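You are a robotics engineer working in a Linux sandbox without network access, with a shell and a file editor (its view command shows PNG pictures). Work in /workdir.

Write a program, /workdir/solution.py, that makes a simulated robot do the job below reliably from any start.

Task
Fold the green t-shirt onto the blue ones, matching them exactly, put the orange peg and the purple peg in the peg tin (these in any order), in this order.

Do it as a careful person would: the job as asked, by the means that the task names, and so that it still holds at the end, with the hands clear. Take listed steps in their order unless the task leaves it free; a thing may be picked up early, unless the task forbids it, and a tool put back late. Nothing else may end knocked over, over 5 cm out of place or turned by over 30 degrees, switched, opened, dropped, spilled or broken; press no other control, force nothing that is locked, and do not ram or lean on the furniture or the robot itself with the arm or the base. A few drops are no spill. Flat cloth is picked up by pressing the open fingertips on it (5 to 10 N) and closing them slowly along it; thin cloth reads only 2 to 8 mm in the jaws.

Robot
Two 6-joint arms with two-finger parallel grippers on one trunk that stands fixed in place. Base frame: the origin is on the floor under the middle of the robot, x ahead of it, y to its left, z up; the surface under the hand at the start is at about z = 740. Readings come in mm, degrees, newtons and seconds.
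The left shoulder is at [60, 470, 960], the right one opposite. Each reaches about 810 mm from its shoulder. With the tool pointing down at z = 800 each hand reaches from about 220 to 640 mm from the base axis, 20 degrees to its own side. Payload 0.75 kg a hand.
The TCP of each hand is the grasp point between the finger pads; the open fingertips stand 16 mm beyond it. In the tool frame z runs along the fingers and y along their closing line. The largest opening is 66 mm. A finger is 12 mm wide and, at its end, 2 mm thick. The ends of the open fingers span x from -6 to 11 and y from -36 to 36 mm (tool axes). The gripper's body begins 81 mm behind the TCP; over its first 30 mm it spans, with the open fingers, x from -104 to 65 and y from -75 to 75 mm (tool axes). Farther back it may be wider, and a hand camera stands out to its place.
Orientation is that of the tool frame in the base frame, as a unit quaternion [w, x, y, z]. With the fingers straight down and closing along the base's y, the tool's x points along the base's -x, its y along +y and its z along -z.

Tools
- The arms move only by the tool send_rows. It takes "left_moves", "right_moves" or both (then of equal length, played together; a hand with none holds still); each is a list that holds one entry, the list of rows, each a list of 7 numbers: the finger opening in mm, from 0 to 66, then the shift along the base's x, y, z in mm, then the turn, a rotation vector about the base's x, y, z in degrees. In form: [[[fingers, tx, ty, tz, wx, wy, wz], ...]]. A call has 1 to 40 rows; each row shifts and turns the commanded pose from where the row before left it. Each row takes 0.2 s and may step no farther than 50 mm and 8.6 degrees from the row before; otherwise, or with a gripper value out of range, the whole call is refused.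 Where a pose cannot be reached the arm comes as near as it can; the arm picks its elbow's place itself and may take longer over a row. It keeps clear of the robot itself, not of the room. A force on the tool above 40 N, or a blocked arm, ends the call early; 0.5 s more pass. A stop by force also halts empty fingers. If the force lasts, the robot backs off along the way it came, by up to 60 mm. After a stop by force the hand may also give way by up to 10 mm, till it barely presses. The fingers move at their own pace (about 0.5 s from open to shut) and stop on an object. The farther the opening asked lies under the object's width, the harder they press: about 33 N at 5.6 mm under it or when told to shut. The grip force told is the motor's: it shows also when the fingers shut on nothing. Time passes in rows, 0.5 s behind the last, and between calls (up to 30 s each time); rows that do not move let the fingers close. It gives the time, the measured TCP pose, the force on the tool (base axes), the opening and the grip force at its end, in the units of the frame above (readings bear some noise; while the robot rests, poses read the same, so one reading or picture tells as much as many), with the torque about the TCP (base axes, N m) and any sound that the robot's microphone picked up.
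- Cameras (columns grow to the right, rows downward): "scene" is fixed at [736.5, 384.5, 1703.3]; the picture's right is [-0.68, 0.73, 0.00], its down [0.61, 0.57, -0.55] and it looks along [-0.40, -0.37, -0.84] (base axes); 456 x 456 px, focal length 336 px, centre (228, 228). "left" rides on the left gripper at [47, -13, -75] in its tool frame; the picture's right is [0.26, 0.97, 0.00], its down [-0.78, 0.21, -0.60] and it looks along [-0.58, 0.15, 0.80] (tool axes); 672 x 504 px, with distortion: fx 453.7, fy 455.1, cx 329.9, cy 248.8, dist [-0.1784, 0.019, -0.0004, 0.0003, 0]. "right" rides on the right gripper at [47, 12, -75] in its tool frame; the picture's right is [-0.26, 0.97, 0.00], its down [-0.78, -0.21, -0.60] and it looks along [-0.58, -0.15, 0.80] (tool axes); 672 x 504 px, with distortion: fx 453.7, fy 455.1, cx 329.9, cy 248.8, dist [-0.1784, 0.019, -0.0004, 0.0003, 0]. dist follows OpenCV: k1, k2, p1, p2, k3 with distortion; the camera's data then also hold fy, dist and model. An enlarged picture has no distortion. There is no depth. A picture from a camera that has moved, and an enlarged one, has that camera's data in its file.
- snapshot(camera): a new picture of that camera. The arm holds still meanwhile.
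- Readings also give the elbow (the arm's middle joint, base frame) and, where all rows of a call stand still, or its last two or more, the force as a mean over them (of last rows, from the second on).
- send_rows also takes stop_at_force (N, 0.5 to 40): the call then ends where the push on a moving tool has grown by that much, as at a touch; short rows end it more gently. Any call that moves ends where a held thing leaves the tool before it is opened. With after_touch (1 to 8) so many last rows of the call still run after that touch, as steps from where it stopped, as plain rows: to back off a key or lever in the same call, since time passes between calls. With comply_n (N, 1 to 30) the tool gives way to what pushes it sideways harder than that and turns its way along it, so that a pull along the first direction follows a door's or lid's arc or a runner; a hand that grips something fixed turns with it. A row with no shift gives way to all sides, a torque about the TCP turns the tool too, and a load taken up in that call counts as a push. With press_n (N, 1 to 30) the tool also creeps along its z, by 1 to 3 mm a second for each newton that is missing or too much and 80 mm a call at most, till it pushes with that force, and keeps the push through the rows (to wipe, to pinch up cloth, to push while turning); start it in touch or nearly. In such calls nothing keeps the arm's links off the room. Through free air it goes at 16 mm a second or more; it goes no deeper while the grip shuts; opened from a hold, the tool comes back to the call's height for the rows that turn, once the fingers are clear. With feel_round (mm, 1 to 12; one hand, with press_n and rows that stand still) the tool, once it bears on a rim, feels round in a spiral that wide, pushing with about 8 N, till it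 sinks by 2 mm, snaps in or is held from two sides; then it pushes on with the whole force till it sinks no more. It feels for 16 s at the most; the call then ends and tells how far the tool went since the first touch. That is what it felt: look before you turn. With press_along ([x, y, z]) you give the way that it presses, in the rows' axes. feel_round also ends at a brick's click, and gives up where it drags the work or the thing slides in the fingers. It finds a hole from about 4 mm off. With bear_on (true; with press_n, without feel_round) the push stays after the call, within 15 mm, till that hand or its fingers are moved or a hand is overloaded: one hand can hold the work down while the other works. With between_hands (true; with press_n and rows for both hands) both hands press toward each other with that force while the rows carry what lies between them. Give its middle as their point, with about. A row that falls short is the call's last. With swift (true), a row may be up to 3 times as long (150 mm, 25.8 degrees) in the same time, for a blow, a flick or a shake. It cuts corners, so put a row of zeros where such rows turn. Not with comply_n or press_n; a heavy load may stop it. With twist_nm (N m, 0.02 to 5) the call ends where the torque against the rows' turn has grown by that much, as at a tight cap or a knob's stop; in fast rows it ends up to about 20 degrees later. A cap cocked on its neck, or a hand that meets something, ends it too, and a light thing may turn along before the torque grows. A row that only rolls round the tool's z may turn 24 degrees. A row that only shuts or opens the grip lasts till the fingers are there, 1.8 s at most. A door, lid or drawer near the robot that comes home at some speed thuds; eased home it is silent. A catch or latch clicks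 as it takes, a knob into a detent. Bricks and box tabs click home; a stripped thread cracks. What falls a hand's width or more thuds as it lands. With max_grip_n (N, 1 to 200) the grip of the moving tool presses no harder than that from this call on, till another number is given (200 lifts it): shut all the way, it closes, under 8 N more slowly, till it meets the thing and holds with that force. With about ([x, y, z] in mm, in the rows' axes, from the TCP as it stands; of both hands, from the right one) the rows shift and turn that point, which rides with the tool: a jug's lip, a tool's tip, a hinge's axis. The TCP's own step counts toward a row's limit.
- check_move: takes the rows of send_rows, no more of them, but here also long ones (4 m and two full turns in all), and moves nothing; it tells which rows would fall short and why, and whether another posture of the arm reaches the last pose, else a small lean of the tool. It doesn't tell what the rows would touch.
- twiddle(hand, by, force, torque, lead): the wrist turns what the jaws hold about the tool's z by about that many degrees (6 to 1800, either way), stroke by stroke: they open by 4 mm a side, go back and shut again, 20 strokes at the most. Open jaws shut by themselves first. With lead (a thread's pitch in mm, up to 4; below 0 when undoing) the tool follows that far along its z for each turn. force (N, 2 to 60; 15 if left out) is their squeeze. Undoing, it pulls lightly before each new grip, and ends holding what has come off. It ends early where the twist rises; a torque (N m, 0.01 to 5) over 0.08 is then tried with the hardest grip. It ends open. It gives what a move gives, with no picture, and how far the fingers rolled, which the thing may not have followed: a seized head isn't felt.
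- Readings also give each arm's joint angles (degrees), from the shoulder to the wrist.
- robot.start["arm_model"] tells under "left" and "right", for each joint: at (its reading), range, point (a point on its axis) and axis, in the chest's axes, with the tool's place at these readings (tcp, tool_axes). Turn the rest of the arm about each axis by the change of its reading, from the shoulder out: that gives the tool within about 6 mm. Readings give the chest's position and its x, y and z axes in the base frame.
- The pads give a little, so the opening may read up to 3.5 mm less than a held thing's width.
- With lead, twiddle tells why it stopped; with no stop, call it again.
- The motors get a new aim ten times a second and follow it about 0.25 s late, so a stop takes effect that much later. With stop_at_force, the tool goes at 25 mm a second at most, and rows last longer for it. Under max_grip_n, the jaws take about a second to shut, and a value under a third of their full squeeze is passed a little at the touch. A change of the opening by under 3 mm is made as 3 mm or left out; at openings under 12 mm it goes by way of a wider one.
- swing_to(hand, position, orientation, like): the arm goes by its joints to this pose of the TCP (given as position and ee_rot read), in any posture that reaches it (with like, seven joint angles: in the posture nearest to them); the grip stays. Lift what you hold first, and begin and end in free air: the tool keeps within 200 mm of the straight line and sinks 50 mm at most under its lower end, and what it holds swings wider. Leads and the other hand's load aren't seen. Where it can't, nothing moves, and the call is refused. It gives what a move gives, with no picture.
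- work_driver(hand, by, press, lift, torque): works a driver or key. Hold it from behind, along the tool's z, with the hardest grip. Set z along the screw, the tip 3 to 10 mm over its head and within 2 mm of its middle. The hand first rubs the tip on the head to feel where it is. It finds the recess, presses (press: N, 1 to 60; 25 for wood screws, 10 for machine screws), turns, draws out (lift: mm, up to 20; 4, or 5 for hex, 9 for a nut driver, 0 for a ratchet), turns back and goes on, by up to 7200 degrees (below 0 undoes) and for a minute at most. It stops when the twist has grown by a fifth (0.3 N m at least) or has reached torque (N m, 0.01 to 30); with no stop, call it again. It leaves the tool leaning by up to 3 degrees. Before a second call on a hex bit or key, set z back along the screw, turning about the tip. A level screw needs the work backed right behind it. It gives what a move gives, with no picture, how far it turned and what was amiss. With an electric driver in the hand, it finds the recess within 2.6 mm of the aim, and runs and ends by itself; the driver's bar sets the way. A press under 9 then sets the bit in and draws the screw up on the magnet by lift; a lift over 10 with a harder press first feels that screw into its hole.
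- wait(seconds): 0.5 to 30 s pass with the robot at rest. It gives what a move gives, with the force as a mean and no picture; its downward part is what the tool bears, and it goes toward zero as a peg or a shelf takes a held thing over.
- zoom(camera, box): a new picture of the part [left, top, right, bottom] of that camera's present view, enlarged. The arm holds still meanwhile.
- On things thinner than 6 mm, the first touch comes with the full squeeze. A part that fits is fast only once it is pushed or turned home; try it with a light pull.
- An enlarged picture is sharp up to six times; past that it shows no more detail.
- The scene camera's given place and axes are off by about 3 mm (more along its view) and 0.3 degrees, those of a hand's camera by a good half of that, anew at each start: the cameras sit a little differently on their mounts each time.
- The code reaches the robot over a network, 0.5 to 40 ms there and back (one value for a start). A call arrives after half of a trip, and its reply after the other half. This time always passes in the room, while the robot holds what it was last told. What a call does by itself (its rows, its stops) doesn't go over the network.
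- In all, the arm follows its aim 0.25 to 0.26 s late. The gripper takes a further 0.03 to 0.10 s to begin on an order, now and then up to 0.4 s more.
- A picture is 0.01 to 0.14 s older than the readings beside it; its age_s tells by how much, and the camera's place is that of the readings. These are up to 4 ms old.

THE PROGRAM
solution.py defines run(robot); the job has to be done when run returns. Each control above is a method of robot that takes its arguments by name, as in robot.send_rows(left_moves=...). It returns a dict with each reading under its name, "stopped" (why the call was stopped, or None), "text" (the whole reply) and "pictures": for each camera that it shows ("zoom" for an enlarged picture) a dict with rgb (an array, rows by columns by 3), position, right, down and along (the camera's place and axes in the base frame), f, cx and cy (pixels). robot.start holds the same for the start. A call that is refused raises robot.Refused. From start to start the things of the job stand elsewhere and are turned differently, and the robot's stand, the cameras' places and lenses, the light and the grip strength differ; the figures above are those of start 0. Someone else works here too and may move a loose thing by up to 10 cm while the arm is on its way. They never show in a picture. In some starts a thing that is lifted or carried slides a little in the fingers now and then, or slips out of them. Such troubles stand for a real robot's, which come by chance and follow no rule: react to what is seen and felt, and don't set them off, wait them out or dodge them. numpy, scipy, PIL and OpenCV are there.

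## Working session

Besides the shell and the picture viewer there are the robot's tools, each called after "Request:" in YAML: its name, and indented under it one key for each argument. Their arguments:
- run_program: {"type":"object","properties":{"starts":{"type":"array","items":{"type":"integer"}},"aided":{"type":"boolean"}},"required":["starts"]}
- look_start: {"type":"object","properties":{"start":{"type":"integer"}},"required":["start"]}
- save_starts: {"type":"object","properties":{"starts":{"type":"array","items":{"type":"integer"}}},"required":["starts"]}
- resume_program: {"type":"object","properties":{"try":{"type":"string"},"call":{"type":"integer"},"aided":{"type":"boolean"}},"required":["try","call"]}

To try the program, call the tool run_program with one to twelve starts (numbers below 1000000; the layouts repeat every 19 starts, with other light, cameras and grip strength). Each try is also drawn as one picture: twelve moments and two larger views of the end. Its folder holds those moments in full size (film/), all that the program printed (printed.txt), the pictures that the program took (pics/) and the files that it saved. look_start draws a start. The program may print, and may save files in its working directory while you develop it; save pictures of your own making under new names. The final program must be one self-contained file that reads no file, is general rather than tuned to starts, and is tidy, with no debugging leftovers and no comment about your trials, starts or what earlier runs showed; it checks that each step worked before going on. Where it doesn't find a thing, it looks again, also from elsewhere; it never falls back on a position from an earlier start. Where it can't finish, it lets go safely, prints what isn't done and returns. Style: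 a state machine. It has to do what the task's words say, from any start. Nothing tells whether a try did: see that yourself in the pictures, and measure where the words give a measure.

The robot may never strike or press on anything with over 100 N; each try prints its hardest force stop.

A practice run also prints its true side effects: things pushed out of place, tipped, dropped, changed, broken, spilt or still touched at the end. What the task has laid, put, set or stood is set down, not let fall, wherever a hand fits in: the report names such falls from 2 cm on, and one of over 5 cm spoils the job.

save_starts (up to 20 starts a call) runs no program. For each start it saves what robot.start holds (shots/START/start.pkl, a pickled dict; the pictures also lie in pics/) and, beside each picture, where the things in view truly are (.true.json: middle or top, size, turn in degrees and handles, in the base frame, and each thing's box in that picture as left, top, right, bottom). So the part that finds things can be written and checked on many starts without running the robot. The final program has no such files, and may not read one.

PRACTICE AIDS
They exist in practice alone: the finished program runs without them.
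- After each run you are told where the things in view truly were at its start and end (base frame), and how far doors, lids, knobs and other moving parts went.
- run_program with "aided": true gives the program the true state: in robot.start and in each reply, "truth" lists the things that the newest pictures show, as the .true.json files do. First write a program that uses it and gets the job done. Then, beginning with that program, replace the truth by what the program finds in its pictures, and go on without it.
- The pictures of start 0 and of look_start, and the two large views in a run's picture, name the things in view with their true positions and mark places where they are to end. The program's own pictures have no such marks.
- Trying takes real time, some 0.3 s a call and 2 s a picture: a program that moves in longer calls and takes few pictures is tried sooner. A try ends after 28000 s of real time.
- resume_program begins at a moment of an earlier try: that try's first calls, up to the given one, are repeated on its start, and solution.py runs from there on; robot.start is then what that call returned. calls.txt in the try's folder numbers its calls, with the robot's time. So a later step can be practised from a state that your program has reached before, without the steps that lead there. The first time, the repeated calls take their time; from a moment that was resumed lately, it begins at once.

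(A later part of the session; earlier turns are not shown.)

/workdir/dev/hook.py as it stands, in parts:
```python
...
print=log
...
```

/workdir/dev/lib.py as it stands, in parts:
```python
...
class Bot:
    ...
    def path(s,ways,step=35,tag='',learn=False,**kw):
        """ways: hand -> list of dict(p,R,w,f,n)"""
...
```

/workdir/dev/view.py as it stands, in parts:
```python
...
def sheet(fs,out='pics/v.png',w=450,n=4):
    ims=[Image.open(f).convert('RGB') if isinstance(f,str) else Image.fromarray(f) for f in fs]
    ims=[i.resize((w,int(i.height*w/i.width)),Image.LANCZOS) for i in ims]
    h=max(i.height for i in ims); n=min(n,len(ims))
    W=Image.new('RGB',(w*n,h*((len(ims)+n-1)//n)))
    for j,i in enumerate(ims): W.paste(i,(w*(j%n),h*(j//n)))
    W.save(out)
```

Request:
run_program:
  starts: [4,5,6,10,11,13,14,15,16,18,22,27]
  aided: true

```text
start 4: the program ran to its end; ended at 318 s after 190 calls; force stops 2, the hardest at 51 N; side effects: none; picture: runs/019_start4/film.png
truly, at the start (base frame, mm): green t-shirt middle [463.0, -70.0, 742.0], its own corners (two of the hem, then the upper outer ends) [[231.0, -237.0, 742.0], [232.0, 96.0, 742.0], [578.0, 182.0, 743.0], [578.0, -323.0, 743.0]], the middle of its top edge [666.0, -70.0, 742.0], 100% lying open; orange peg middle [350.0, 393.0, 748.0], turned -53.0 degrees; wash tin top [620.0, -400.0, 744.0], turned -95.0 degrees; purple peg middle [288.0, 246.0, 748.0], turned 154.0 degrees; folded blue t-shirt middle [359.0, -481.0, 771.0], turned -87.0 degrees
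truly, at the end (base frame, mm): green t-shirt middle [371.0, -373.0, 772.0], its own corners (two of the hem, then the upper outer ends) [[464.0, -346.0, 761.0], [418.0, -498.0, 787.0], [383.0, -338.0, 757.0], [407.0, -328.0, 759.0]], the middle of its top edge [452.0, -284.0, 741.0], 27% lying open; orange peg middle [595.0, -383.0, 752.0], turned -89.0 degrees; wash tin top [616.0, -399.0, 744.0], turned -95.0 degrees; purple peg middle [630.0, -376.0, 773.0], turned -89.0 degrees; folded blue t-shirt middle [359.0, -481.0, 771.0], turned -87.0 degrees; folded blue t-shirt middle [358.0, -477.0, 750.0], turned -90.0 degrees; peg tin middle [616.0, -399.0, 762.0], turned -95.0 degrees

start 5: the program ran to its end; ended at 325 s after 201 calls; force stops 1, the hardest at 45 N; side effects: none; picture: runs/019_start5/film.png
truly, at the start (base frame, mm): green t-shirt middle [413.0, -120.0, 742.0], its own corners (two of the hem, then the upper outer ends) [[181.0, -287.0, 742.0], [182.0, 46.0, 742.0], [528.0, 132.0, 743.0], [528.0, -373.0, 743.0]], the middle of its top edge [616.0, -120.0, 742.0], 100% lying open; orange peg middle [336.0, 382.0, 748.0], turned -137.0 degrees; wash tin top [509.0, -520.0, 744.0], turned -89.0 degrees; purple peg middle [229.0, 132.0, 748.0], turned -179.0 degrees; folded blue t-shirt middle [299.0, -535.0, 771.0], turned -96.0 degrees; folded blue t-shirt middle [297.0, -537.0, 750.0], turned -98.0 degrees; peg tin middle [509.0, -520.0, 762.0], turned -89.0 degrees
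truly, at the end (base frame, mm): green t-shirt middle [317.0, -411.0, 769.0], its own corners (two of the hem, then the upper outer ends) [[402.0, -415.0, 750.0], [343.0, -589.0, 790.0], [328.0, -405.0, 761.0], [347.0, -337.0, 769.0]], the middle of its top edge [422.0, -361.0, 742.0], 29% lying open; orange peg middle [517.0, -520.0, 752.0], turned 97.0 degrees; wash tin top [498.0, -518.0, 744.0], turned -84.0 degrees; purple peg middle [486.0, -529.0, 752.0], turned 100.0 degrees; peg tin middle [498.0, -518.0, 762.0], turned -84.0 degrees; folded blue t-shirt middle [299.0, -535.0, 771.0], turned -96.0 degrees; folded blue t-shirt middle [297.0, -537.0, 750.0], turned -98.0 degrees; potted basil middle [797.0, -810.0, 822.0], turned -90.0 degrees

start 6: the program ran to its end; ended at 351 s after 214 calls; force stops 1, the hardest at 45 N; side effects: none; picture: runs/019_start6/film.png
truly, at the start (base frame, mm): green t-shirt middle [463.0, -120.0, 742.0], its own corners (two of the hem, then the upper outer ends) [[231.0, -287.0, 742.0], [232.0, 46.0, 742.0], [578.0, 132.0, 743.0], [578.0, -373.0, 743.0]], the middle of its top edge [666.0, -120.0, 742.0], 100% lying open; orange peg middle [288.0, 130.0, 748.0], turned 6.0 degrees; wash tin top [663.0, -448.0, 744.0], turned -58.0 degrees; purple peg middle [430.0, 161.0, 748.0], turned -80.0 degrees; folded blue t-shirt middle [345.0, -565.0, 771.0], turned -92.0 degrees; folded blue t-shirt middle [344.0, -564.0, 750.0], turned -94.0 degrees; peg tin middle [663.0, -448.0, 762.0], turned -58.0 degrees
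truly, at the end (base frame, mm): green t-shirt middle [380.0, -469.0, 774.0], its own corners (two of the hem, then the upper outer ends) [[478.0, -442.0, 742.0], [395.0, -614.0, 783.0], [391.0, -436.0, 754.0], [419.0, -405.0, 757.0]], the middle of its top edge [471.0, -363.0, 742.0], 28% lying open; orange peg middle [679.0, -429.0, 752.0], turned -58.0 degrees; wash tin top [664.0, -445.0, 744.0], turned -59.0 degrees; purple peg middle [655.0, -442.0, 752.0], turned 122.0 degrees; folded blue t-shirt middle [345.0, -565.0, 771.0], turned -92.0 degrees; peg tin middle [664.0, -445.0, 762.0], turned -59.0 degrees; folded blue t-shirt middle [344.0, -564.0, 750.0], turned -94.0 degrees

start 10: the program ran to its end; ended at 313 s after 179 calls; force stops 1, the hardest at 47 N; side effects: none; picture: runs/019_start10/film.png
truly, at the start (base frame, mm): green t-shirt middle [440.0, -49.0, 742.0], its own corners (two of the hem, then the upper outer ends) [[204.0, -209.0, 742.0], [214.0, 124.0, 742.0], [562.0, 199.0, 743.0], [547.0, -305.0, 743.0]], the middle of its top edge [643.0, -55.0, 742.0], 100% lying open; orange peg middle [319.0, 309.0, 748.0], turned 98.0 degrees; wash tin top [670.0, -386.0, 744.0], turned -96.0 degrees; purple peg middle [525.0, 334.0, 748.0], turned -103.0 degrees; folded blue t-shirt middle [346.0, -473.0, 771.0], turned -88.0 degrees; folded blue t-shirt middle [345.0, -470.0, 750.0], turned -91.0 degrees; peg tin middle [670.0, -386.0, 762.0], turned -96.0 degrees
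truly, at the end (base frame, mm): green t-shirt middle [348.0, -444.0, 791.0], its own corners (two of the hem, then the upper outer ends) [[463.0, -348.0, 743.0], [425.0, -529.0, 787.0], [383.0, -413.0, 787.0], [363.0, -433.0, 791.0]], the middle of its top edge [448.0, -464.0, 790.0], 29% lying open; orange peg middle [749.0, -357.0, 770.0], turned 4.0 degrees; wash tin top [662.0, -388.0, 744.0], turned -96.0 degrees; purple peg middle [673.0, -378.0, 752.0], turned -95.0 degrees; folded blue t-shirt middle [346.0, -473.0, 771.0], turned -88.0 degrees; folded blue t-shirt middle [345.0, -470.0, 750.0], turned -91.0 degrees; peg tin middle [662.0, -388.0, 762.0], turned -96.0 degrees

start 11: the program ran to its end; ended at 366 s after 213 calls; force stops 1, the hardest at 47 N; side effects: none; picture: runs/019_start11/film.png
truly, at the start (base frame, mm): green t-shirt middle [463.0, -70.0, 742.0], its own corners (two of the hem, then the upper outer ends) [[232.0, -237.0, 742.0], [232.0, 96.0, 742.0], [578.0, 182.0, 743.0], [578.0, -322.0, 743.0]], the middle of its top edge [666.0, -70.0, 742.0], 100% lying open; orange peg middle [402.0, 181.0, 748.0], turned -123.0 degrees; wash tin top [607.0, -446.0, 744.0], turned -70.0 degrees; purple peg middle [568.0, 286.0, 748.0], turned 64.0 degrees; folded blue t-shirt middle [346.0, -487.0, 771.0], turned -88.0 degrees; folded blue t-shirt middle [345.0, -483.0, 750.0], turned -91.0 degrees; peg tin middle [607.0, -446.0, 762.0], turned -70.0 degrees
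truly, at the end (base frame, mm): green t-shirt middle [362.0, -418.0, 782.0], its own corners (two of the hem, then the upper outer ends) [[452.0, -371.0, 747.0], [407.0, -526.0, 794.0], [372.0, -370.0, 755.0], [397.0, -380.0, 784.0]], the middle of its top edge [450.0, -293.0, 750.0], 29% lying open; orange peg middle [617.0, -440.0, 752.0], turned 112.0 degrees; wash tin top [597.0, -447.0, 744.0], turned -66.0 degrees; purple peg middle [583.0, -452.0, 752.0], turned -64.0 degrees; peg tin middle [597.0, -447.0, 762.0], turned -66.0 degrees; folded blue t-shirt middle [346.0, -487.0, 771.0], turned -88.0 degrees; folded blue t-shirt middle [345.0, -483.0, 750.0], turned -91.0 degrees

start 13: the program ran to its end; ended at 404 s after 234 calls; force stops 1, the hardest at 44 N; side effects: none; picture: runs/019_start13/film.png
truly, at the start (base frame, mm): green t-shirt middle [485.0, -169.0, 742.0], its own corners (two of the hem, then the upper outer ends) [[250.0, -330.0, 742.0], [257.0, 2.0, 742.0], [606.0, 80.0, 743.0], [594.0, -424.0, 743.0]], the middle of its top edge [688.0, -174.0, 742.0], 100% lying open; orange peg middle [401.0, 99.0, 748.0], turned 128.0 degrees; wash tin top [652.0, -477.0, 744.0], turned -83.0 degrees; purple peg middle [359.0, 218.0, 748.0], turned -62.0 degrees; folded blue t-shirt middle [358.0, -564.0, 771.0], turned -89.0 degrees
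truly, at the end (base frame, mm): green t-shirt middle [386.0, -475.0, 774.0], its own corners (two of the hem, then the upper outer ends) [[469.0, -457.0, 749.0], [430.0, -668.0, 790.0], [373.0, -430.0, 757.0], [437.0, -425.0, 761.0]], the middle of its top edge [474.0, -382.0, 742.0], 31% lying open; orange peg middle [659.0, -490.0, 752.0], turned -87.0 degrees; wash tin top [652.0, -479.0, 744.0], turned -82.0 degrees; purple peg middle [642.0, -500.0, 772.0], turned 94.0 degrees; folded blue t-shirt middle [358.0, -564.0, 771.0], turned -89.0 degrees; peg tin middle [652.0, -479.0, 762.0], turned -82.0 degrees; folded blue t-shirt middle [356.0, -561.0, 750.0], turned -91.0 degrees

start 14: the program ran to its end; ended at 350 s after 197 calls; force stops 1, the hardest at 49 N; side effects: none; picture: runs/019_start14/film.png
truly, at the start (base frame, mm): green t-shirt middle [443.0, -56.0, 742.0], its own corners (two of the hem, then the upper outer ends) [[195.0, -197.0, 742.0], [230.0, 134.0, 742.0], [584.0, 183.0, 743.0], [531.0, -319.0, 743.0]], the middle of its top edge [645.0, -77.0, 742.0], 100% lying open; orange peg middle [288.0, 283.0, 748.0], turned 65.0 degrees; wash tin top [522.0, -514.0, 744.0], turned -69.0 degrees; purple peg middle [469.0, 214.0, 748.0], turned -121.0 degrees; peg tin middle [522.0, -514.0, 762.0], turned -69.0 degrees; folded blue t-shirt middle [304.0, -519.0, 771.0], turned -84.0 degrees; folded blue t-shirt middle [305.0, -512.0, 750.0], turned -87.0 degrees
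truly, at the end (base frame, mm): green t-shirt middle [316.0, -492.0, 789.0], its own corners (two of the hem, then the upper outer ends) [[422.0, -386.0, 744.0], [361.0, -641.0, 742.0], [350.0, -461.0, 786.0], [339.0, -507.0, 791.0]], the middle of its top edge [418.0, -479.0, 787.0], 31% lying open; orange peg middle [534.0, -532.0, 752.0], turned -95.0 degrees; wash tin top [517.0, -519.0, 744.0], turned -69.0 degrees; purple peg middle [502.0, -523.0, 760.0], turned 111.0 degrees; folded blue t-shirt middle [304.0, -519.0, 771.0], turned -84.0 degrees; folded blue t-shirt middle [305.0, -512.0, 750.0], turned -87.0 degrees; peg tin middle [517.0, -519.0, 762.0], turned -69.0 degrees

start 15: the program ran to its end; ended at 334 s after 196 calls; force stops 1, the hardest at 45 N; side effects: none; picture: runs/019_start15/film.png
truly, at the start (base frame, mm): green t-shirt middle [413.0, -120.0, 742.0], its own corners (two of the hem, then the upper outer ends) [[181.0, -287.0, 742.0], [182.0, 46.0, 742.0], [528.0, 132.0, 743.0], [528.0, -373.0, 743.0]], the middle of its top edge [616.0, -120.0, 742.0], 100% lying open; orange peg middle [354.0, 138.0, 748.0], turned -2.0 degrees; wash tin top [532.0, -481.0, 744.0], turned -78.0 degrees; purple peg middle [423.0, 241.0, 748.0], turned -148.0 degrees; folded blue t-shirt middle [295.0, -513.0, 771.0], turned -93.0 degrees; folded blue t-shirt middle [293.0, -513.0, 750.0], turned -96.0 degrees; peg tin middle [532.0, -481.0, 762.0], turned -78.0 degrees
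truly, at the end (base frame, mm): green t-shirt middle [319.0, -408.0, 773.0], its own corners (two of the hem, then the upper outer ends) [[417.0, -388.0, 762.0], [352.0, -558.0, 787.0], [321.0, -379.0, 765.0], [349.0, -345.0, 770.0]], the middle of its top edge [415.0, -333.0, 742.0], 28% lying open; orange peg middle [541.0, -468.0, 752.0], turned -78.0 degrees; wash tin top [531.0, -480.0, 744.0], turned -77.0 degrees; purple peg middle [514.0, -472.0, 752.0], turned 104.0 degrees; peg tin middle [531.0, -480.0, 762.0], turned -77.0 degrees; folded blue t-shirt middle [295.0, -513.0, 771.0], turned -93.0 degrees; folded blue t-shirt middle [293.0, -513.0, 750.0], turned -96.0 degrees

start 16: the program ran to its end; ended at 334 s after 198 calls; force stops 1, the hardest at 40 N; side effects: none; picture: runs/019_start16/film.png
truly, at the start (base frame, mm): green t-shirt middle [440.0, -44.0, 742.0], its own corners (two of the hem, then the upper outer ends) [[215.0, -219.0, 742.0], [203.0, 113.0, 742.0], [541.0, 207.0, 758.0], [563.0, -291.0, 744.0]], the middle of its top edge [643.0, -36.0, 742.0], 100% lying open; orange peg middle [369.0, 350.0, 748.0], turned 124.0 degrees; wash tin top [580.0, -418.0, 744.0], turned -72.0 degrees; purple peg middle [504.0, 226.0, 748.0], turned 160.0 degrees; folded blue t-shirt middle [310.0, -431.0, 771.0], turned -86.0 degrees; folded blue t-shirt middle [310.0, -426.0, 750.0], turned -88.0 degrees; peg tin middle [580.0, -418.0, 762.0], turned -72.0 degrees
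truly, at the end (base frame, mm): green t-shirt middle [324.0, -311.0, 770.0], its own corners (two of the hem, then the upper outer ends) [[412.0, -285.0, 756.0], [385.0, -446.0, 791.0], [326.0, -300.0, 756.0], [337.0, -227.0, 767.0]], the middle of its top edge [412.0, -231.0, 742.0], 28% lying open; orange peg middle [581.0, -426.0, 752.0], turned -84.0 degrees; wash tin top [565.0, -423.0, 744.0], turned -74.0 degrees; purple peg middle [547.0, -421.0, 752.0], turned 106.0 degrees; folded blue t-shirt middle [310.0, -431.0, 771.0], turned -86.0 degrees; folded blue t-shirt middle [310.0, -426.0, 750.0], turned -88.0 degrees; peg tin middle [565.0, -423.0, 762.0], turned -74.0 degrees

start 18: the program ran to its end; ended at 347 s after 210 calls; force stops 1, the hardest at 46 N; side effects: none; picture: runs/019_start18/film.png
truly, at the start (base frame, mm): green t-shirt middle [413.0, -70.0, 742.0], its own corners (two of the hem, then the upper outer ends) [[181.0, -237.0, 742.0], [182.0, 96.0, 742.0], [528.0, 182.0, 743.0], [528.0, -323.0, 743.0]], the middle of its top edge [616.0, -70.0, 742.0], 100% lying open; orange peg middle [290.0, 143.0, 748.0], turned -10.0 degrees; wash tin top [564.0, -460.0, 744.0], turned -86.0 degrees; purple peg middle [454.0, 206.0, 748.0], turned 23.0 degrees; folded blue t-shirt middle [299.0, -485.0, 771.0], turned -90.0 degrees; folded blue t-shirt middle [283.0, -481.0, 750.0], turned -92.0 degrees
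truly, at the end (base frame, mm): green t-shirt middle [325.0, -411.0, 782.0], its own corners (two of the hem, then the upper outer ends) [[407.0, -376.0, 762.0], [346.0, -552.0, 787.0], [335.0, -366.0, 752.0], [374.0, -369.0, 775.0]], the middle of its top edge [404.0, -284.0, 742.0], 28% lying open; orange peg middle [586.0, -460.0, 752.0], turned 88.0 degrees; wash tin top [558.0, -461.0, 744.0], turned -88.0 degrees; purple peg middle [546.0, -454.0, 752.0], turned -90.0 degrees; peg tin middle [558.0, -461.0, 762.0], turned -88.0 degrees; folded blue t-shirt middle [299.0, -485.0, 771.0], turned -90.0 degrees; folded blue t-shirt middle [283.0, -481.0, 750.0], turned -92.0 degrees; potted basil middle [797.0, -760.0, 822.0], turned -90.0 degrees

start 22: the program ran to its end; ended at 318 s after 196 calls; force stops 1, the hardest at 51 N; side effects: none; picture: runs/019_start22/film.png
truly, at the start (base frame, mm): green t-shirt middle [417.0, -95.0, 742.0], its own corners (two of the hem, then the upper outer ends) [[182.0, -257.0, 742.0], [189.0, 76.0, 742.0], [537.0, 155.0, 743.0], [527.0, -350.0, 743.0]], the middle of its top edge [620.0, -99.0, 742.0], 100% lying open; orange peg middle [329.0, 299.0, 748.0], turned -3.0 degrees; wash tin top [598.0, -514.0, 744.0], turned -73.0 degrees; purple peg middle [210.0, 186.0, 748.0], turned -177.0 degrees
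truly, at the end (base frame, mm): green t-shirt middle [332.0, -460.0, 771.0], its own corners (two of the hem, then the upper outer ends) [[421.0, -427.0, 746.0], [353.0, -565.0, 798.0], [342.0, -442.0, 756.0], [375.0, -395.0, 758.0]], the middle of its top edge [433.0, -371.0, 742.0], 27% lying open; orange peg middle [605.0, -504.0, 752.0], turned -74.0 degrees; wash tin top [596.0, -515.0, 744.0], turned -72.0 degrees; purple peg middle [581.0, -512.0, 752.0], turned 109.0 degrees; folded blue t-shirt middle [308.0, -574.0, 771.0], turned -90.0 degrees; peg tin middle [596.0, -515.0, 762.0], turned -72.0 degrees; folded blue t-shirt middle [306.0, -572.0, 750.0], turned -93.0 degrees; potted basil middle [797.0, -810.0, 822.0], turned -90.0 degrees

start 27: the program ran to its end; ended at 302 s after 184 calls; force stops 1, the hardest at 42 N; side effects: none; picture: runs/019_start27/film.png
truly, at the start (base frame, mm): green t-shirt middle [413.0, -20.0, 742.0], its own corners (two of the hem, then the upper outer ends) [[181.0, -187.0, 742.0], [182.0, 146.0, 742.0], [528.0, 232.0, 743.0], [528.0, -273.0, 743.0]], the middle of its top edge [616.0, -20.0, 742.0], 100% lying open; orange peg middle [311.0, 220.0, 748.0], turned 22.0 degrees; wash tin top [560.0, -358.0, 744.0], turned -89.0 degrees; purple peg middle [409.0, 325.0, 748.0], turned -80.0 degrees
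truly, at the end (base frame, mm): green t-shirt middle [333.0, -357.0, 778.0], its own corners (two of the hem, then the upper outer ends) [[419.0, -324.0, 758.0], [370.0, -477.0, 797.0], [333.0, -297.0, 752.0], [391.0, -315.0, 772.0]], the middle of its top edge [416.0, -231.0, 742.0], 29% lying open; orange peg middle [539.0, -350.0, 752.0], turned 82.0 degrees; wash tin top [560.0, -359.0, 744.0], turned -89.0 degrees; purple peg middle [571.0, -358.0, 752.0], turned -89.0 degrees; peg tin middle [560.0, -359.0, 762.0], turned -89.0 degrees; folded blue t-shirt middle [304.0, -436.0, 771.0], turned -93.0 degrees; folded blue t-shirt middle [303.0, -436.0, 750.0], turned -96.0 degrees
```

```bash
cd /workdir && python3 dev/seq.py 019 - 200 rising falling halved packet:0 grabbed over leaning end; grep -h STOP runs/019_*/log.txt | cut -c1-100; for d in runs/019_*; do echo $d $(head -1 $d/log.txt | tr -d "' " | cut -c1-230); done
```

```text
 122.0   touch_down<pinch r tip=[ 396. -171.  761.] e=[0. 0. 0.] Fz=1 w=63.6 STOP stopped in row 5 (
 179.9   touch_down<pinch r tip=[ 355. -198.  760.] e=[0. 0. 0.] Fz=4 w=65.1 STOP stopped in row 5 (
 209.6   touch_down<pinch r tip=[ 406. -241.  761.] e=[0. 0. 0.] Fz=-2 w=60.9 STOP stopped in row 5 
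 152.6   touch_down<pinch r tip=[ 340. -212.  762.] e=[0. 0. 0.] Fz=-0 w=63.8 STOP stopped in row 5 
 147.6   touch_down<pinch r tip=[ 339. -214.  755.] e=[0. 0. 0.] Fz=10 w=63.9 STOP stopped in row 5 
 144.7   touch_down<pinch r tip=[ 350. -129.  757.] e=[0. 0. 0.] Fz=1 w=63.2 STOP stopped in row 5 (
 165.6   touch_down<pinch r tip=[ 331. -182.  759.] e=[0. 0. 0.] Fz=-2 w=61.8 STOP stopped in row 5 
 154.1   touch_down<pinch r tip=[ 358. -277.  757.] e=[0. 0. 0.] Fz=-2 w=62.0 STOP stopped in row 4 
 119.0   touch_down<pinch r tip=[ 338. -119.  761.] e=[0. 0. 0.] Fz=5 w=65.1 STOP stopped in row 4 (
  76.0   pinch<fold_hem l tip=[271.  47. 740.] e=[0. 0. 0.] Fz=2 w=43.8 press STOP stopped in row 2 
 129.0   touch_down<pinch r tip=[ 375. -179.  761.] e=[0. 0. 0.] Fz=-1 w=61.5 STOP stopped in row 4 
 155.4   touch_down<pinch r tip=[ 380. -220.  759.] e=[0. 0. 0.] Fz=1 w=63.0 STOP stopped in row 5 (
 178.0   touch_down<pinch r tip=[ 400. -264.  756.] e=[0. 0. 0.] Fz=-2 w=61.8 STOP stopped in row 4 
runs/019_start10 0.0{du:10,roll:190,hem_u:40,crease:214,loss:14,lift:0.65,hem_bite:26,slip:10,hem_z:35,peak:80,lean:35,bite:42,lay:50,end_z:26,end_v:30,grip_u:140,high:25}
runs/019_start11 0.0{du:10,roll:190,hem_u:70,crease:214,loss:14,lift:0.65,hem_bite:33,slip:10,hem_z:35,peak:80,lean:35,bite:42,lay:50,end_z:26,end_v:30,grip_u:120,high:0}
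runs/019_start13 0.0{du:10,roll:190,hem_u:40,crease:214,loss:14,lift:0.85,hem_bite:33,slip:6,hem_z:35,peak:80,lean:35,bite:42,lay:50,end_z:26,end_v:30,grip_u:140,high:0}
runs/019_start14 0.0{du:10,roll:190,hem_u:40,crease:214,loss:14,lift:0.65,hem_bite:33,slip:3,hem_z:35,peak:80,lean:35,bite:42,lay:50,end_z:26,end_v:30,grip_u:140,high:25}
runs/019_start15 0.0{du:10,roll:190,hem_u:40,crease:214,loss:14,lift:0.65,hem_bite:33,slip:10,hem_z:35,peak:80,lean:35,bite:42,lay:50,end_z:26,end_v:30,grip_u:120,high:0}
runs/019_start16 0.0{du:10,roll:190,hem_u:40,crease:214,loss:14,lift:0.65,hem_bite:26,slip:3,hem_z:35,peak:80,lean:35,bite:42,lay:50,end_z:26,end_v:30,grip_u:140,high:0}
runs/019_start18 0.0{du:10,roll:190,hem_u:40,crease:214,loss:14,lift:0.65,hem_bite:26,slip:10,hem_z:35,peak:80,lean:35,bite:42,lay:50,end_z:26,end_v:30,grip_u:120,high:25}
runs/019_start22 0.0{du:10,roll:190,hem_u:70,crease:214,loss:14,lift:0.65,hem_bite:33,slip:10,hem_z:35,peak:80,lean:35,bite:42,lay:50,end_z:26,end_v:30,grip_u:140,high:25}
runs/019_start27 0.0{du:10,roll:190,hem_u:40,crease:214,loss:14,lift:0.85,hem_bite:33,slip:6,hem_z:35,peak:80,lean:35,bite:42,lay:50,end_z:26,end_v:30,grip_u:120,high:0}
runs/019_start4 0.0{du:10,roll:190,hem_u:40,crease:214,loss:14,lift:0.65,hem_bite:33,slip:3,hem_z:35,peak:80,lean:35,bite:42,lay:50,end_z:26,end_v:30,grip_u:120,high:0}
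runs/019_start5 0.0{du:10,roll:190,hem_u:40,crease:214,loss:14,lift:0.65,hem_bite:33,slip:10,hem_z:35,peak:80,lean:35,bite:42,lay:50,end_z:26,end_v:30,grip_u:140,high:0}
runs/019_start6 0.0{du:10,roll:190,hem_u:40,crease:214,loss:14,lift:0.65,hem_bite:26,slip:3,hem_z:35,peak:80,lean:35,bite:42,lay:50,end_z:26,end_v:30,grip_u:120,high:25}
```

View /workdir/pics/v.png

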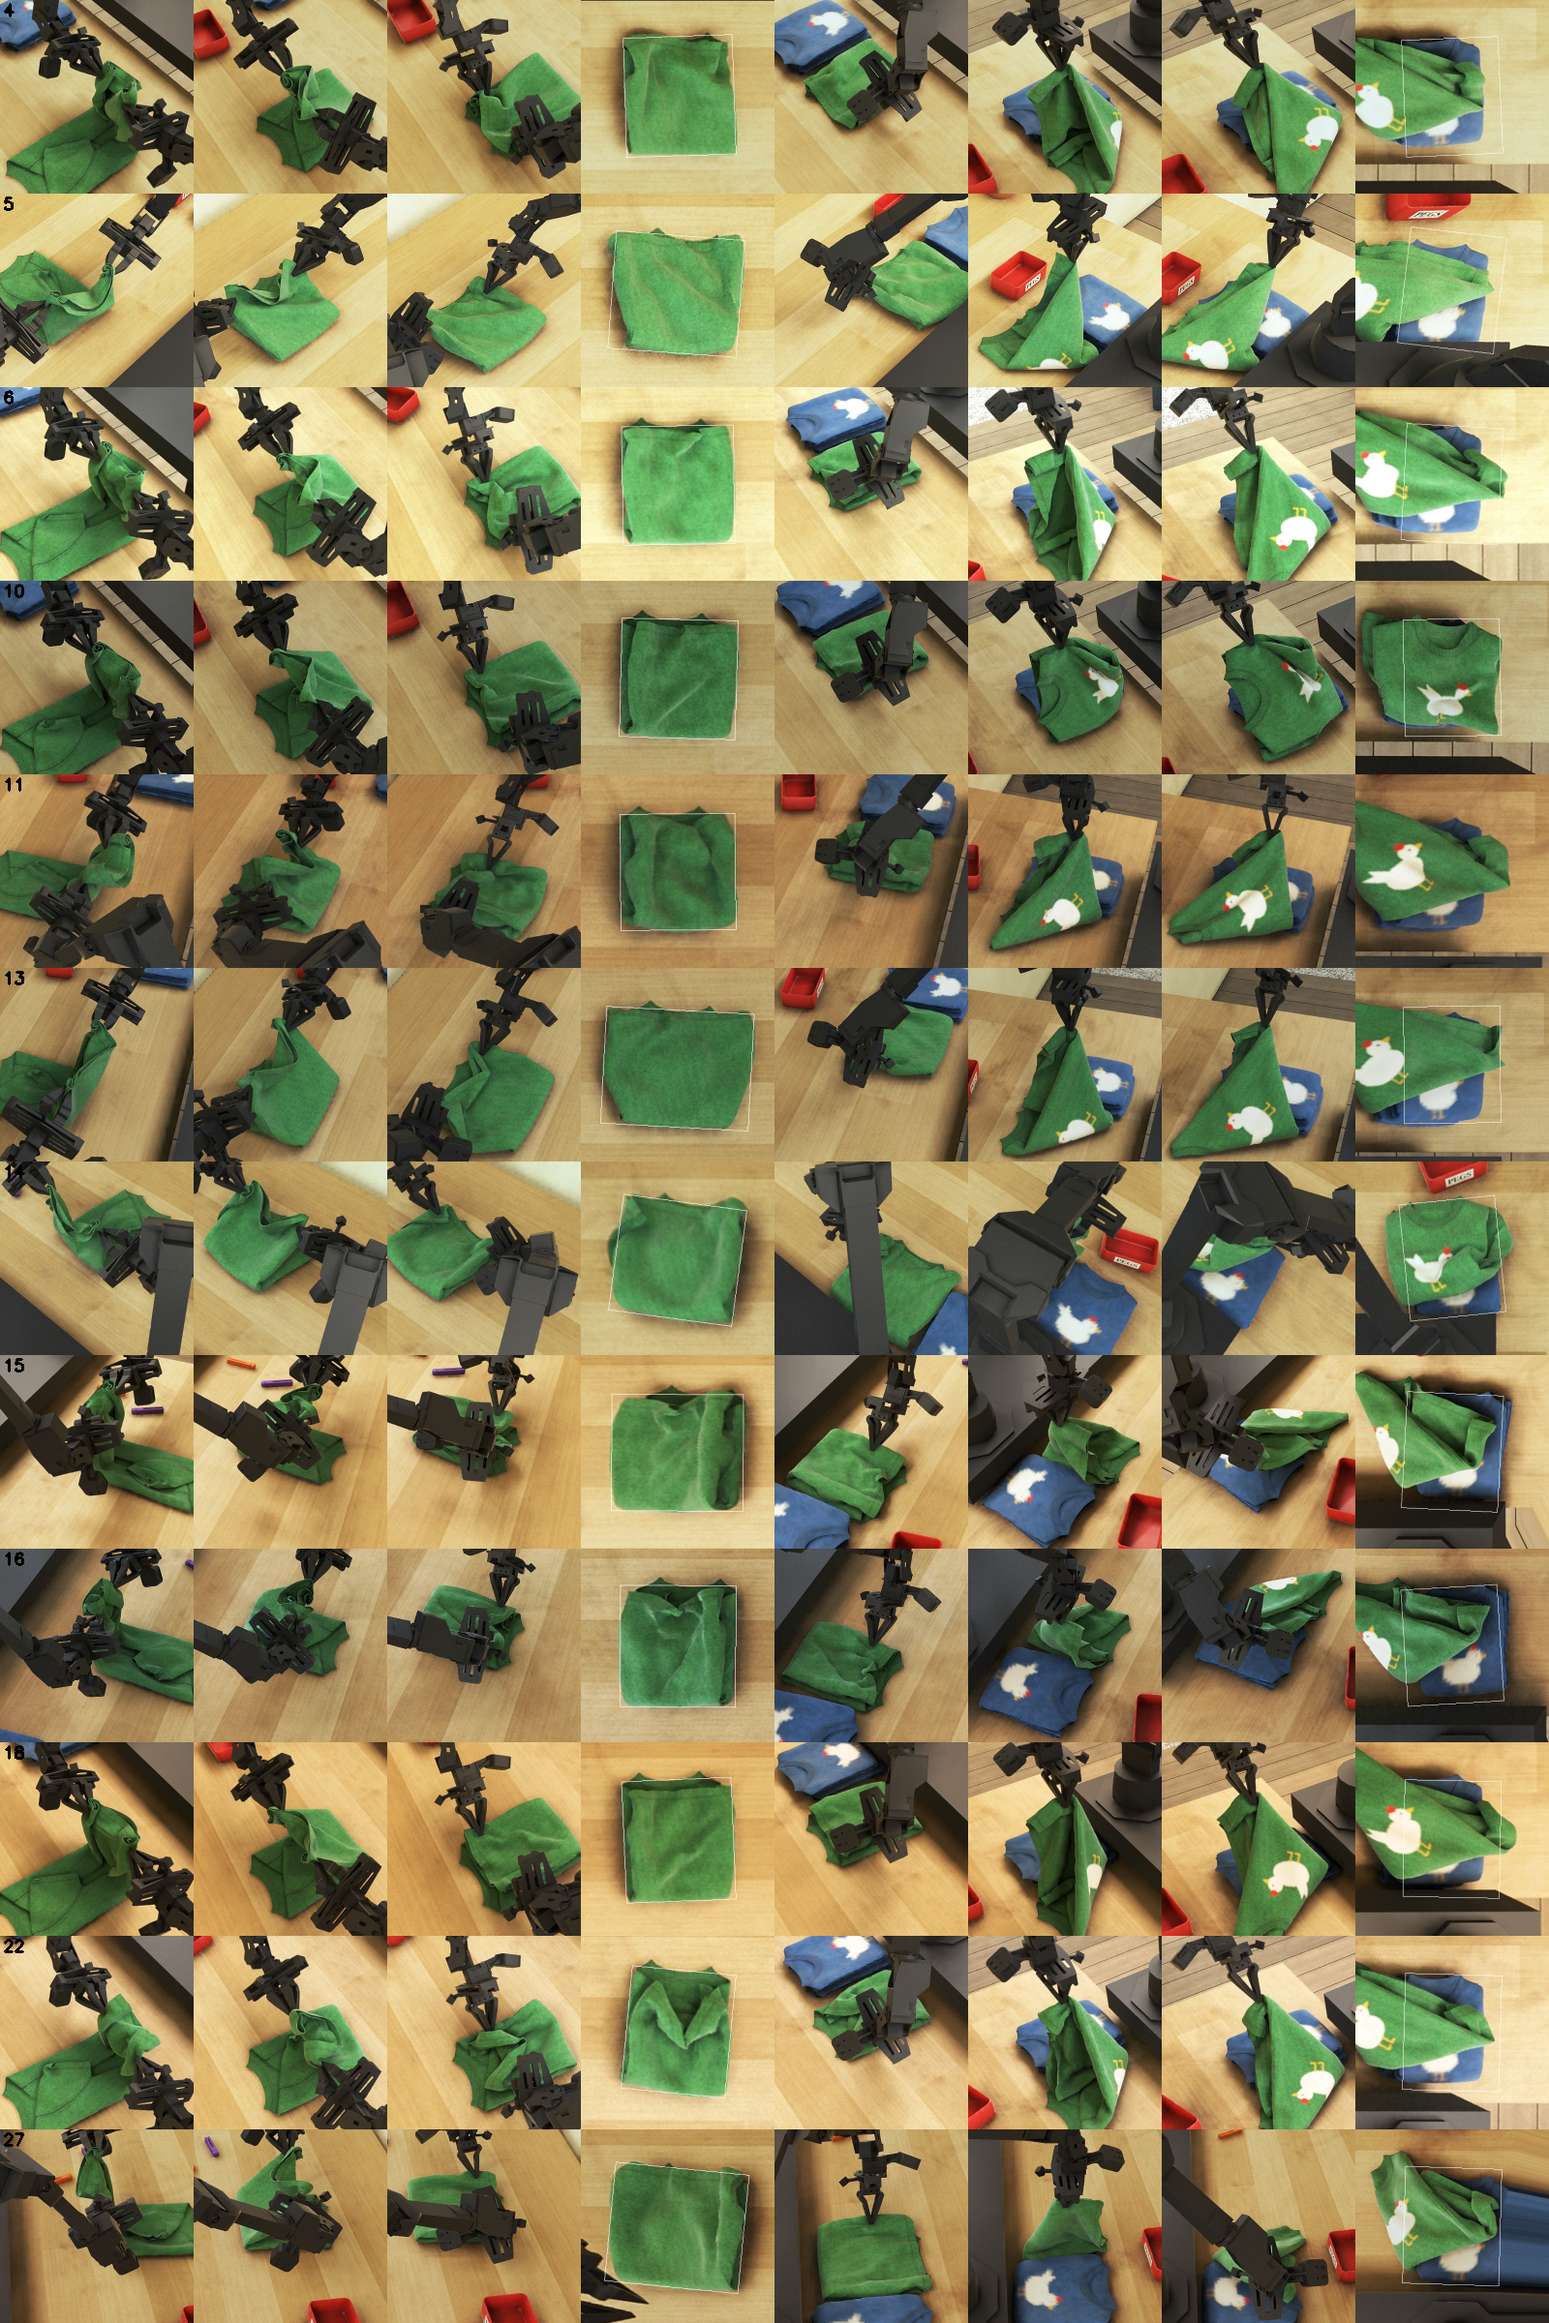

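```bash
cd /workdir
for s in 4 10 13; do echo == $s; sed -n '/STATE STOW_PEG/,$p' runs/019_start$s/log.txt | grep -E "SEE (red|orange hand|purple hand)|stow_peg|let_go|pick_peg<stow" | grep -v "park\|travel<pick" | cut -c1-130; done
```

```text
== 4
 173.4 SEE red scene (624,-386,85.0) | true [620.0, -400.0, 762.0] -95.0
 180.0   pick_peg<stow_peg r tip=[350.  10. 787.] e=[ 0. -1. -6.] Fz=2 w=46.4 
 180.0 SEE orange hand (346,-10,-59.1) | true [344.0, 0.0, 748.0] -55.0
 182.1   pick_peg<stow_peg r tip=[347. -12. 794.] e=[ 1. -2.  1.] Fz=1 w=46.4 
 182.1 SEE orange hand (348,-13,-59.8) | true [344.0, 0.0, 748.0] -55.0
 183.3   pick_peg<stow_peg r tip=[347. -12. 774.] e=[-0.  0.  1.] Fz=3 w=46.4 
 188.2   pick_peg<stow_peg r tip=[345. -17. 748.] e=[-3. -4.  1.] Fz=-1 w=14.2 
 189.8   pick_peg<stow_peg r tip=[349. -13. 787.] e=[ 2. -0.  3.] Fz=-3 w=14.2 
 191.9   stow_peg<run r tip=[ 523. -145.  783.] e=[3. 5. 5.] Fz=1 w=14.2 
 194.7   travel<stow_peg r tip=[ 609. -442.  826.] e=[2. 5. 6.] Fz=0 w=14.2 
 194.7 SEE red hand None | true [620.0, -400.0, 762.0] -95.0
 198.7 SEE red scene (624,-386,85.0) | true [620.0, -400.0, 762.0] -95.0
 202.7   travel<stow_peg r tip=[ 607. -446.  815.] e=[-1.  1. -5.] Fz=0 w=14.2 
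 202.7 SEE red hand None | true [620.0, -400.0, 762.0] -95.0
 206.7 SEE red scene (624,-386,85.0) | true [620.0, -400.0, 762.0] -95.0
 210.6   travel<stow_peg r tip=[ 605. -446.  815.] e=[-2.  0. -5.] Fz=0 w=13.9 
 210.6 SEE red hand None | true [620.0, -400.0, 762.0] -95.0
 214.6 SEE red scene (624,-386,85.1) | true [620.0, -400.0, 762.0] -95.0
 218.5   travel<stow_peg r tip=[ 607. -447.  816.] e=[-0.  0. -4.] Fz=1 w=13.9 
 218.5 SEE red hand None | true [620.0, -400.0, 762.0] -95.0
 222.6 SEE red scene (624,-386,84.9) | true [620.0, -400.0, 762.0] -95.0
 226.3   stow_peg<run r tip=[ 609. -385.  794.] e=[-4.  0. -8.] Fz=2 w=13.9 
 227.6   touch_down<stow_peg r tip=[ 614. -384.  764.] e=[1. 1. 9.] Fz=13 w=13.9 
 229.2   touch_down<stow_peg r tip=[ 611. -385.  765.] e=[-1.  0.  3.] Fz=6 w=13.9 press 
 230.9   let_go_of_peg<stow_peg r tip=[ 616. -384.  858.] e=[4. 1. 8.] Fz=-3 w=22.0 
 239.1 SEE purple hand (288,244,-27.8) | true [288.0, 246.0, 748.0] 154.0
 253.8   let_go_of_peg<set_peg l tip=[343.  -3. 836.] e=[ 3. -3.  5.] Fz=-2 w=22.0 
 258.2 SEE red scene (622,-386,84.6) | true [618.0, -399.0, 762.0] -95.0
 262.9   pick_peg<stow_peg r tip=[344.  15. 792.] e=[-1. -1. -1.] Fz=1 w=46.1 
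 262.9 SEE purple hand (336,1,-30.0) | true [341.0, 7.0, 748.0] 154.0
 264.0   pick_peg<stow_peg r tip=[336.   1. 771.] e=[-0. -0. -2.] Fz=-2 w=46.1 
 268.7   pick_peg<stow_peg r tip=[333.  -4. 747.] e=[-3. -5.  1.] Fz=1 w=14.2 
 270.4   pick_peg<stow_peg r tip=[337.   3. 789.] e=[1. 2. 4.] Fz=-3 w=14.2 
 272.6   stow_peg<run r tip=[ 522. -149.  784.] e=[2. 1. 6.] Fz=0 w=14.2 
 277.5   travel<stow_peg r tip=[ 628. -446.  826.] e=[1. 3. 6.] Fz=-0 w=14.2 
 277.5 SEE red hand None | true [618.0, -399.0, 762.0] -95.0
 281.5 SEE red scene (622,-386,84.5) | true [618.0, -399.0, 762.0] -95.0
 285.4   travel<stow_peg r tip=[ 627. -447.  819.] e=[-0.  2. -1.] Fz=-0 w=14.2 
 285.4 SEE red hand None | true [618.0, -399.0, 762.0] -95.0
 289.5 SEE red scene (622,-386,84.5) | true [618.0, -399.0, 762.0] -95.0
 293.4   travel<stow_peg r tip=[ 625. -447.  817.] e=[-2.  2. -3.] Fz=-1 w=13.9 
 293.4 SEE red hand None | true [618.0, -399.0, 762.0] -95.0
 297.5 SEE red scene (622,-386,84.5) | true [618.0, -399.0, 762.0] -95.0
 301.4   travel<stow_peg r tip=[ 626. -448.  819.] e=[-1.  1. -1.] Fz=0 w=13.9 
 301.4 SEE red hand None | true [618.0, -399.0, 762.0] -95.0
 305.4 SEE red scene (622,-386,84.5) | true [618.0, -399.0, 762.0] -95.0
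 309.1   stow_peg<run r tip=[ 630. -387.  797.] e=[-3.  0. -5.] Fz=5 w=14.2 
 310.5   touch_down<stow_peg r tip=[ 633. -386.  765.] e=[ 1.  1. 10.] Fz=9 w=14.2 
 312.0   touch_down<stow_peg r tip=[ 633. -386.  764.] e=[-0.  0.  4.] Fz=7 w=13.9 press 
 313.9   let_go_of_peg<stow_peg r tip=[ 633. -387.  850.] e=[0. 0. 1.] Fz=-1 w=22.0 
== 10
 167.9 SEE red scene (670,-387,83.4) | true [670.0, -386.0, 762.0] -96.0
 173.9   pick_peg<stow_peg r tip=[342.  -0. 786.] e=[ 0. -1. -7.] Fz=0 w=46.0 
 173.9 SEE orange hand (340,-6,-80.8) | true [338.0, 1.0, 748.0] 99.0
 174.9   pick_peg<stow_peg r tip=[337. -10. 760.] e=[ -3.  -5. -13.] Fz=-0 w=46.0 
 179.7   pick_peg<stow_peg r tip=[337.  -9. 747.] e=[-3. -4.  4.] Fz=0 w=14.0 
 181.2   pick_peg<stow_peg r tip=[339.  -7. 783.] e=[-1. -1.  3.] Fz=-2 w=14.0 
 183.3   stow_peg<run r tip=[ 522. -149.  787.] e=[2. 1. 9.] Fz=1 w=14.0 
 186.3   travel<stow_peg r tip=[ 651. -443.  828.] e=[-1.  4.  8.] Fz=1 w=14.0 
 186.3 SEE red hand None | true [670.0, -386.0, 762.0] -96.0
 190.7 SEE red scene (670,-387,83.5) | true [670.0, -386.0, 762.0] -96.0
 195.0   travel<stow_peg r tip=[ 654. -446.  817.] e=[ 2.  1. -3.] Fz=1 w=13.7 
 195.0 SEE red hand None | true [670.0, -386.0, 762.0] -96.0
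 199.4 SEE red scene (670,-387,83.4) | true [670.0, -386.0, 762.0] -96.0
 203.8   travel<stow_peg r tip=[ 652. -446.  816.] e=[-0.  1. -4.] Fz=0 w=13.7 
 203.8 SEE red hand None | true [670.0, -386.0, 762.0] -96.0
 208.2 SEE red scene (670,-387,83.5) | true [670.0, -386.0, 762.0] -96.0
 212.5   travel<stow_peg r tip=[ 652. -449.  816.] e=[ 0. -1. -4.] Fz=-0 w=13.7 
 212.5 SEE red hand (740,-370,-3.8) | true [670.0, -386.0, 762.0] -96.0
 216.3   stow_peg<run r tip=[ 743. -359.  804.] e=[2. 0. 2.] Fz=8 w=13.7 
 217.8   touch_down<stow_peg r tip=[ 746. -357.  775.] e=[ 6.  2. 20.] Fz=16 w=13.7 
 219.3   touch_down<stow_peg r tip=[ 745. -358.  775.] e=[ 4.  2. 10.] Fz=8 w=13.7 press 
 221.0   let_go_of_peg<stow_peg r tip=[ 737. -359.  852.] e=[-4. -0. -8.] Fz=-2 w=21.8 
 230.1 SEE purple hand (526,333,80.2) | true [525.0, 334.0, 748.0] -103.0
 245.3   let_go_of_peg<set_peg l tip=[339.  -2. 837.] e=[-1. -2.  4.] Fz=-2 w=21.8 
 252.3 SEE red scene (663,-388,84.0) | true [664.0, -387.0, 762.0] -96.0
 256.9   pick_peg<stow_peg r tip=[343.  -2. 790.] e=[-1. -2. -3.] Fz=1 w=46.4 
 256.9 SEE purple hand (340,-5,77.3) | true [341.0, 1.0, 748.0] -102.0
 257.9   pick_peg<stow_peg r tip=[340.  -7. 772.] e=[-0. -2. -1.] Fz=1 w=46.4 
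 262.8   pick_peg<stow_peg r tip=[337. -10. 748.] e=[-3. -5.  5.] Fz=-0 w=14.0 
 264.4   pick_peg<stow_peg r tip=[340.  -6. 787.] e=[-0. -1.  6.] Fz=-2 w=14.0 
 266.5   stow_peg<run r tip=[ 522. -149.  785.] e=[2. 1. 7.] Fz=0 w=14.0 
 269.4   travel<stow_peg r tip=[ 670. -448.  826.] e=[2. 3. 6.] Fz=0 w=14.0 
 269.4 SEE red hand None | true [664.0, -387.0, 762.0] -96.0
 273.8 SEE red scene (664,-388,84.0) | true [664.0, -387.0, 762.0] -96.0
 278.1   travel<stow_peg r tip=[ 672. -449.  818.] e=[ 4.  2. -2.] Fz=1 w=14.0 
 278.1 SEE red hand None | true [664.0, -387.0, 762.0] -96.0
 282.5 SEE red scene (664,-388,83.9) | true [664.0, -387.0, 762.0] -96.0
 286.8   travel<stow_peg r tip=[ 671. -452.  814.] e=[ 3. -0. -6.] Fz=1 w=14.0 
 286.8 SEE red hand None | true [664.0, -387.0, 762.0] -96.0
 291.2 SEE red scene (664,-388,83.9) | true [664.0, -387.0, 762.0] -96.0
 295.5   travel<stow_peg r tip=[ 670. -450.  813.] e=[ 2.  1. -7.] Fz=-0 w=14.0 
 295.5 SEE red hand None | true [664.0, -387.0, 762.0] -96.0
 299.9 SEE red scene (664,-388,84.2) | true [664.0, -387.0, 762.0] -96.0
 304.1   stow_peg<run r tip=[ 670. -389.  789.] e=[ -4.   0. -13.] Fz=1 w=14.0 
 305.4   touch_down<stow_peg r tip=[ 671. -389.  753.] e=[-4.  1. -2.] Fz=12 w=14.0 
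 306.9   touch_down<stow_peg r tip=[ 669. -389.  753.] e=[-5.  1.  7.] Fz=8 w=14.0 press 
 308.8   let_go_of_peg<stow_peg r tip=[ 670. -389.  840.] e=[-4.  0.  2.] Fz=-3 w=22.2 
== 13
 255.3 SEE red scene (653,-486,-82.5) | true [652.0, -477.0, 762.0] -83.0
 263.1   pick_peg<stow_peg r tip=[333.   6. 790.] e=[ 0. -1. -3.] Fz=1 w=46.4 
 263.1 SEE orange hand (342,4,-46.5) | true [335.0, 13.0, 748.0] 130.0
 264.2   pick_peg<stow_peg r tip=[344.   3. 773.] e=[ 1. -1. -0.] Fz=1 w=46.4 
 269.1   pick_peg<stow_peg r tip=[342.  -1. 743.] e=[ 0. -6.  1.] Fz=0 w=13.9 
 270.6   pick_peg<stow_peg r tip=[345.   4. 784.] e=[ 3. -0.  4.] Fz=-3 w=13.9 
 272.8   stow_peg<run r tip=[ 524. -147.  784.] e=[4. 3. 6.] Fz=0 w=13.9 
 280.6   travel<stow_peg r tip=[ 661. -421.  827.] e=[5. 2. 7.] Fz=0 w=13.9 
 280.6 SEE red hand None | true [652.0, -477.0, 762.0] -83.0
 284.2 SEE red scene (653,-486,-82.8) | true [652.0, -477.0, 762.0] -83.0
 287.8   travel<stow_peg r tip=[ 660. -420.  818.] e=[ 4.  3. -2.] Fz=1 w=13.9 
 287.8 SEE red hand None | true [652.0, -477.0, 762.0] -83.0
 291.4 SEE red scene (653,-486,-82.9) | true [652.0, -477.0, 762.0] -83.0
 295.0   travel<stow_peg r tip=[ 658. -422.  818.] e=[ 2.  1. -2.] Fz=-0 w=13.9 
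 295.0 SEE red hand None | true [652.0, -477.0, 762.0] -83.0
 298.6 SEE red scene (653,-486,-82.8) | true [652.0, -477.0, 762.0] -83.0
 302.2   travel<stow_peg r tip=[ 656. -422.  817.] e=[ 0.  1. -3.] Fz=-0 w=13.9 
 302.2 SEE red hand None | true [652.0, -477.0, 762.0] -83.0
 305.9 SEE red scene (653,-486,-82.9) | true [652.0, -477.0, 762.0] -83.0
 309.5   stow_peg<run r tip=[ 661. -485.  797.] e=[-3.  0. -5.] Fz=4 w=13.9 
 310.8   touch_down<stow_peg r tip=[ 663. -485.  761.] e=[-1.  0.  6.] Fz=9 w=13.9 
 312.4   touch_down<stow_peg r tip=[ 663. -484.  761.] e=[-1.  0.  3.] Fz=5 w=13.9 press 
 314.3   let_go_of_peg<stow_peg r tip=[ 665. -486.  848.] e=[ 1. -1.  2.] Fz=-3 w=21.8 
 322.9 SEE purple hand (299,279,-65.8) | true [296.0, 285.0, 748.0] -61.0
 337.8   let_go_of_peg<set_peg l tip=[337.   0. 840.] e=[-3.  0.  5.] Fz=-2 w=22.0 
 342.2 SEE red scene (654,-486,-81.1) | true [653.0, -478.0, 762.0] -82.0
 348.3   pick_peg<stow_peg r tip=[332.   8. 794.] e=[-1. -3.  1.] Fz=2 w=45.8 
 348.3 SEE purple hand (341,9,-57.8) | true [335.0, 15.0, 748.0] -62.0
 349.4   pick_peg<stow_peg r tip=[341.   5. 772.] e=[ 1. -3. -1.] Fz=2 w=45.8 
 354.3   pick_peg<stow_peg r tip=[341.   3. 742.] e=[ 0. -6.  0.] Fz=0 w=14.1 
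 355.8   pick_peg<stow_peg r tip=[344.   8. 783.] e=[ 3. -1.  3.] Fz=-2 w=14.1 
 358.0   stow_peg<run r tip=[ 522. -147.  783.] e=[2. 3. 5.] Fz=-0 w=14.1 
 365.7   travel<stow_peg r tip=[ 639. -424.  825.] e=[5. 2. 5.] Fz=-0 w=14.1 
 365.7 SEE red hand None | true [653.0, -478.0, 762.0] -82.0
 369.4 SEE red scene (654,-486,-81.4) | true [653.0, -478.0, 762.0] -82.0
 373.2   travel<stow_peg r tip=[ 634. -425.  817.] e=[ 1.  2. -3.] Fz=1 w=14.1 
 373.2 SEE red hand None | true [653.0, -478.0, 762.0] -82.0
 376.8 SEE red scene (654,-486,-81.0) | true [653.0, -478.0, 762.0] -82.0
 380.6   travel<stow_peg r tip=[ 633. -425.  816.] e=[-1.  2. -4.] Fz=-0 w=14.1 
 380.6 SEE red hand None | true [653.0, -478.0, 762.0] -82.0
 384.2 SEE red scene (654,-486,-81.4) | true [653.0, -478.0, 762.0] -82.0
 387.9   travel<stow_peg r tip=[ 634. -425.  818.] e=[-0.  1. -2.] Fz=0 w=14.1 
 387.9 SEE red hand None | true [653.0, -478.0, 762.0] -82.0
 391.6 SEE red scene (654,-486,-81.4) | true [653.0, -478.0, 762.0] -82.0
 395.3   stow_peg<run r tip=[ 643. -487.  801.] e=[ 0.  1. -1.] Fz=4 w=14.3 
 396.6   touch_down<stow_peg r tip=[ 645. -488.  761.] e=[ 2. -1.  6.] Fz=12 w=14.1 
 398.2   touch_down<stow_peg r tip=[ 644. -488.  761.] e=[ 1. -1.  2.] Fz=5 w=14.1 press 
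 400.1   let_go_of_peg<stow_peg r tip=[ 641. -489.  848.] e=[-2. -1.  2.] Fz=-2 w=22.0 
```

```bash
cd /workdir && python3 - <<'E'
import sys,glob,re; sys.path.insert(0,'dev')
from view import *
fs=[]
for s in (4,10,13,14):
    d=f'runs/019_start{s}'
    T=sorted(glob.glob(d+'/top_*_red.png')); R=sorted(glob.glob(d+'/pics/*right.png'))
    print(s,[t[-14:] for t in T])
    fs+=[T[0],T[-1],R[-5],R[-4],R[-2],R[-1]]
sheet(fs,w=300,n=6)
E
```

```text
4 ['top_25_red.png', 'top_26_red.png', 'top_27_red.png', 'top_28_red.png', 'top_31_red.png', 'top_32_red.png', 'top_33_red.png', 'top_34_red.png']
10 ['top_23_red.png', 'top_24_red.png', 'top_25_red.png', 'top_26_red.png', 'top_29_red.png', 'top_30_red.png', 'top_31_red.png', 'top_32_red.png']
13 ['top_29_red.png', 'top_30_red.png', 'top_31_red.png', 'top_32_red.png', 'top_35_red.png', 'top_36_red.png', 'top_37_red.png', 'top_38_red.png']
14 ['top_25_red.png', 'top_26_red.png', 'top_27_red.png', 'top_28_red.png', 'top_31_red.png', 'top_32_red.png', 'top_33_red.png', 'top_34_red.png']
```

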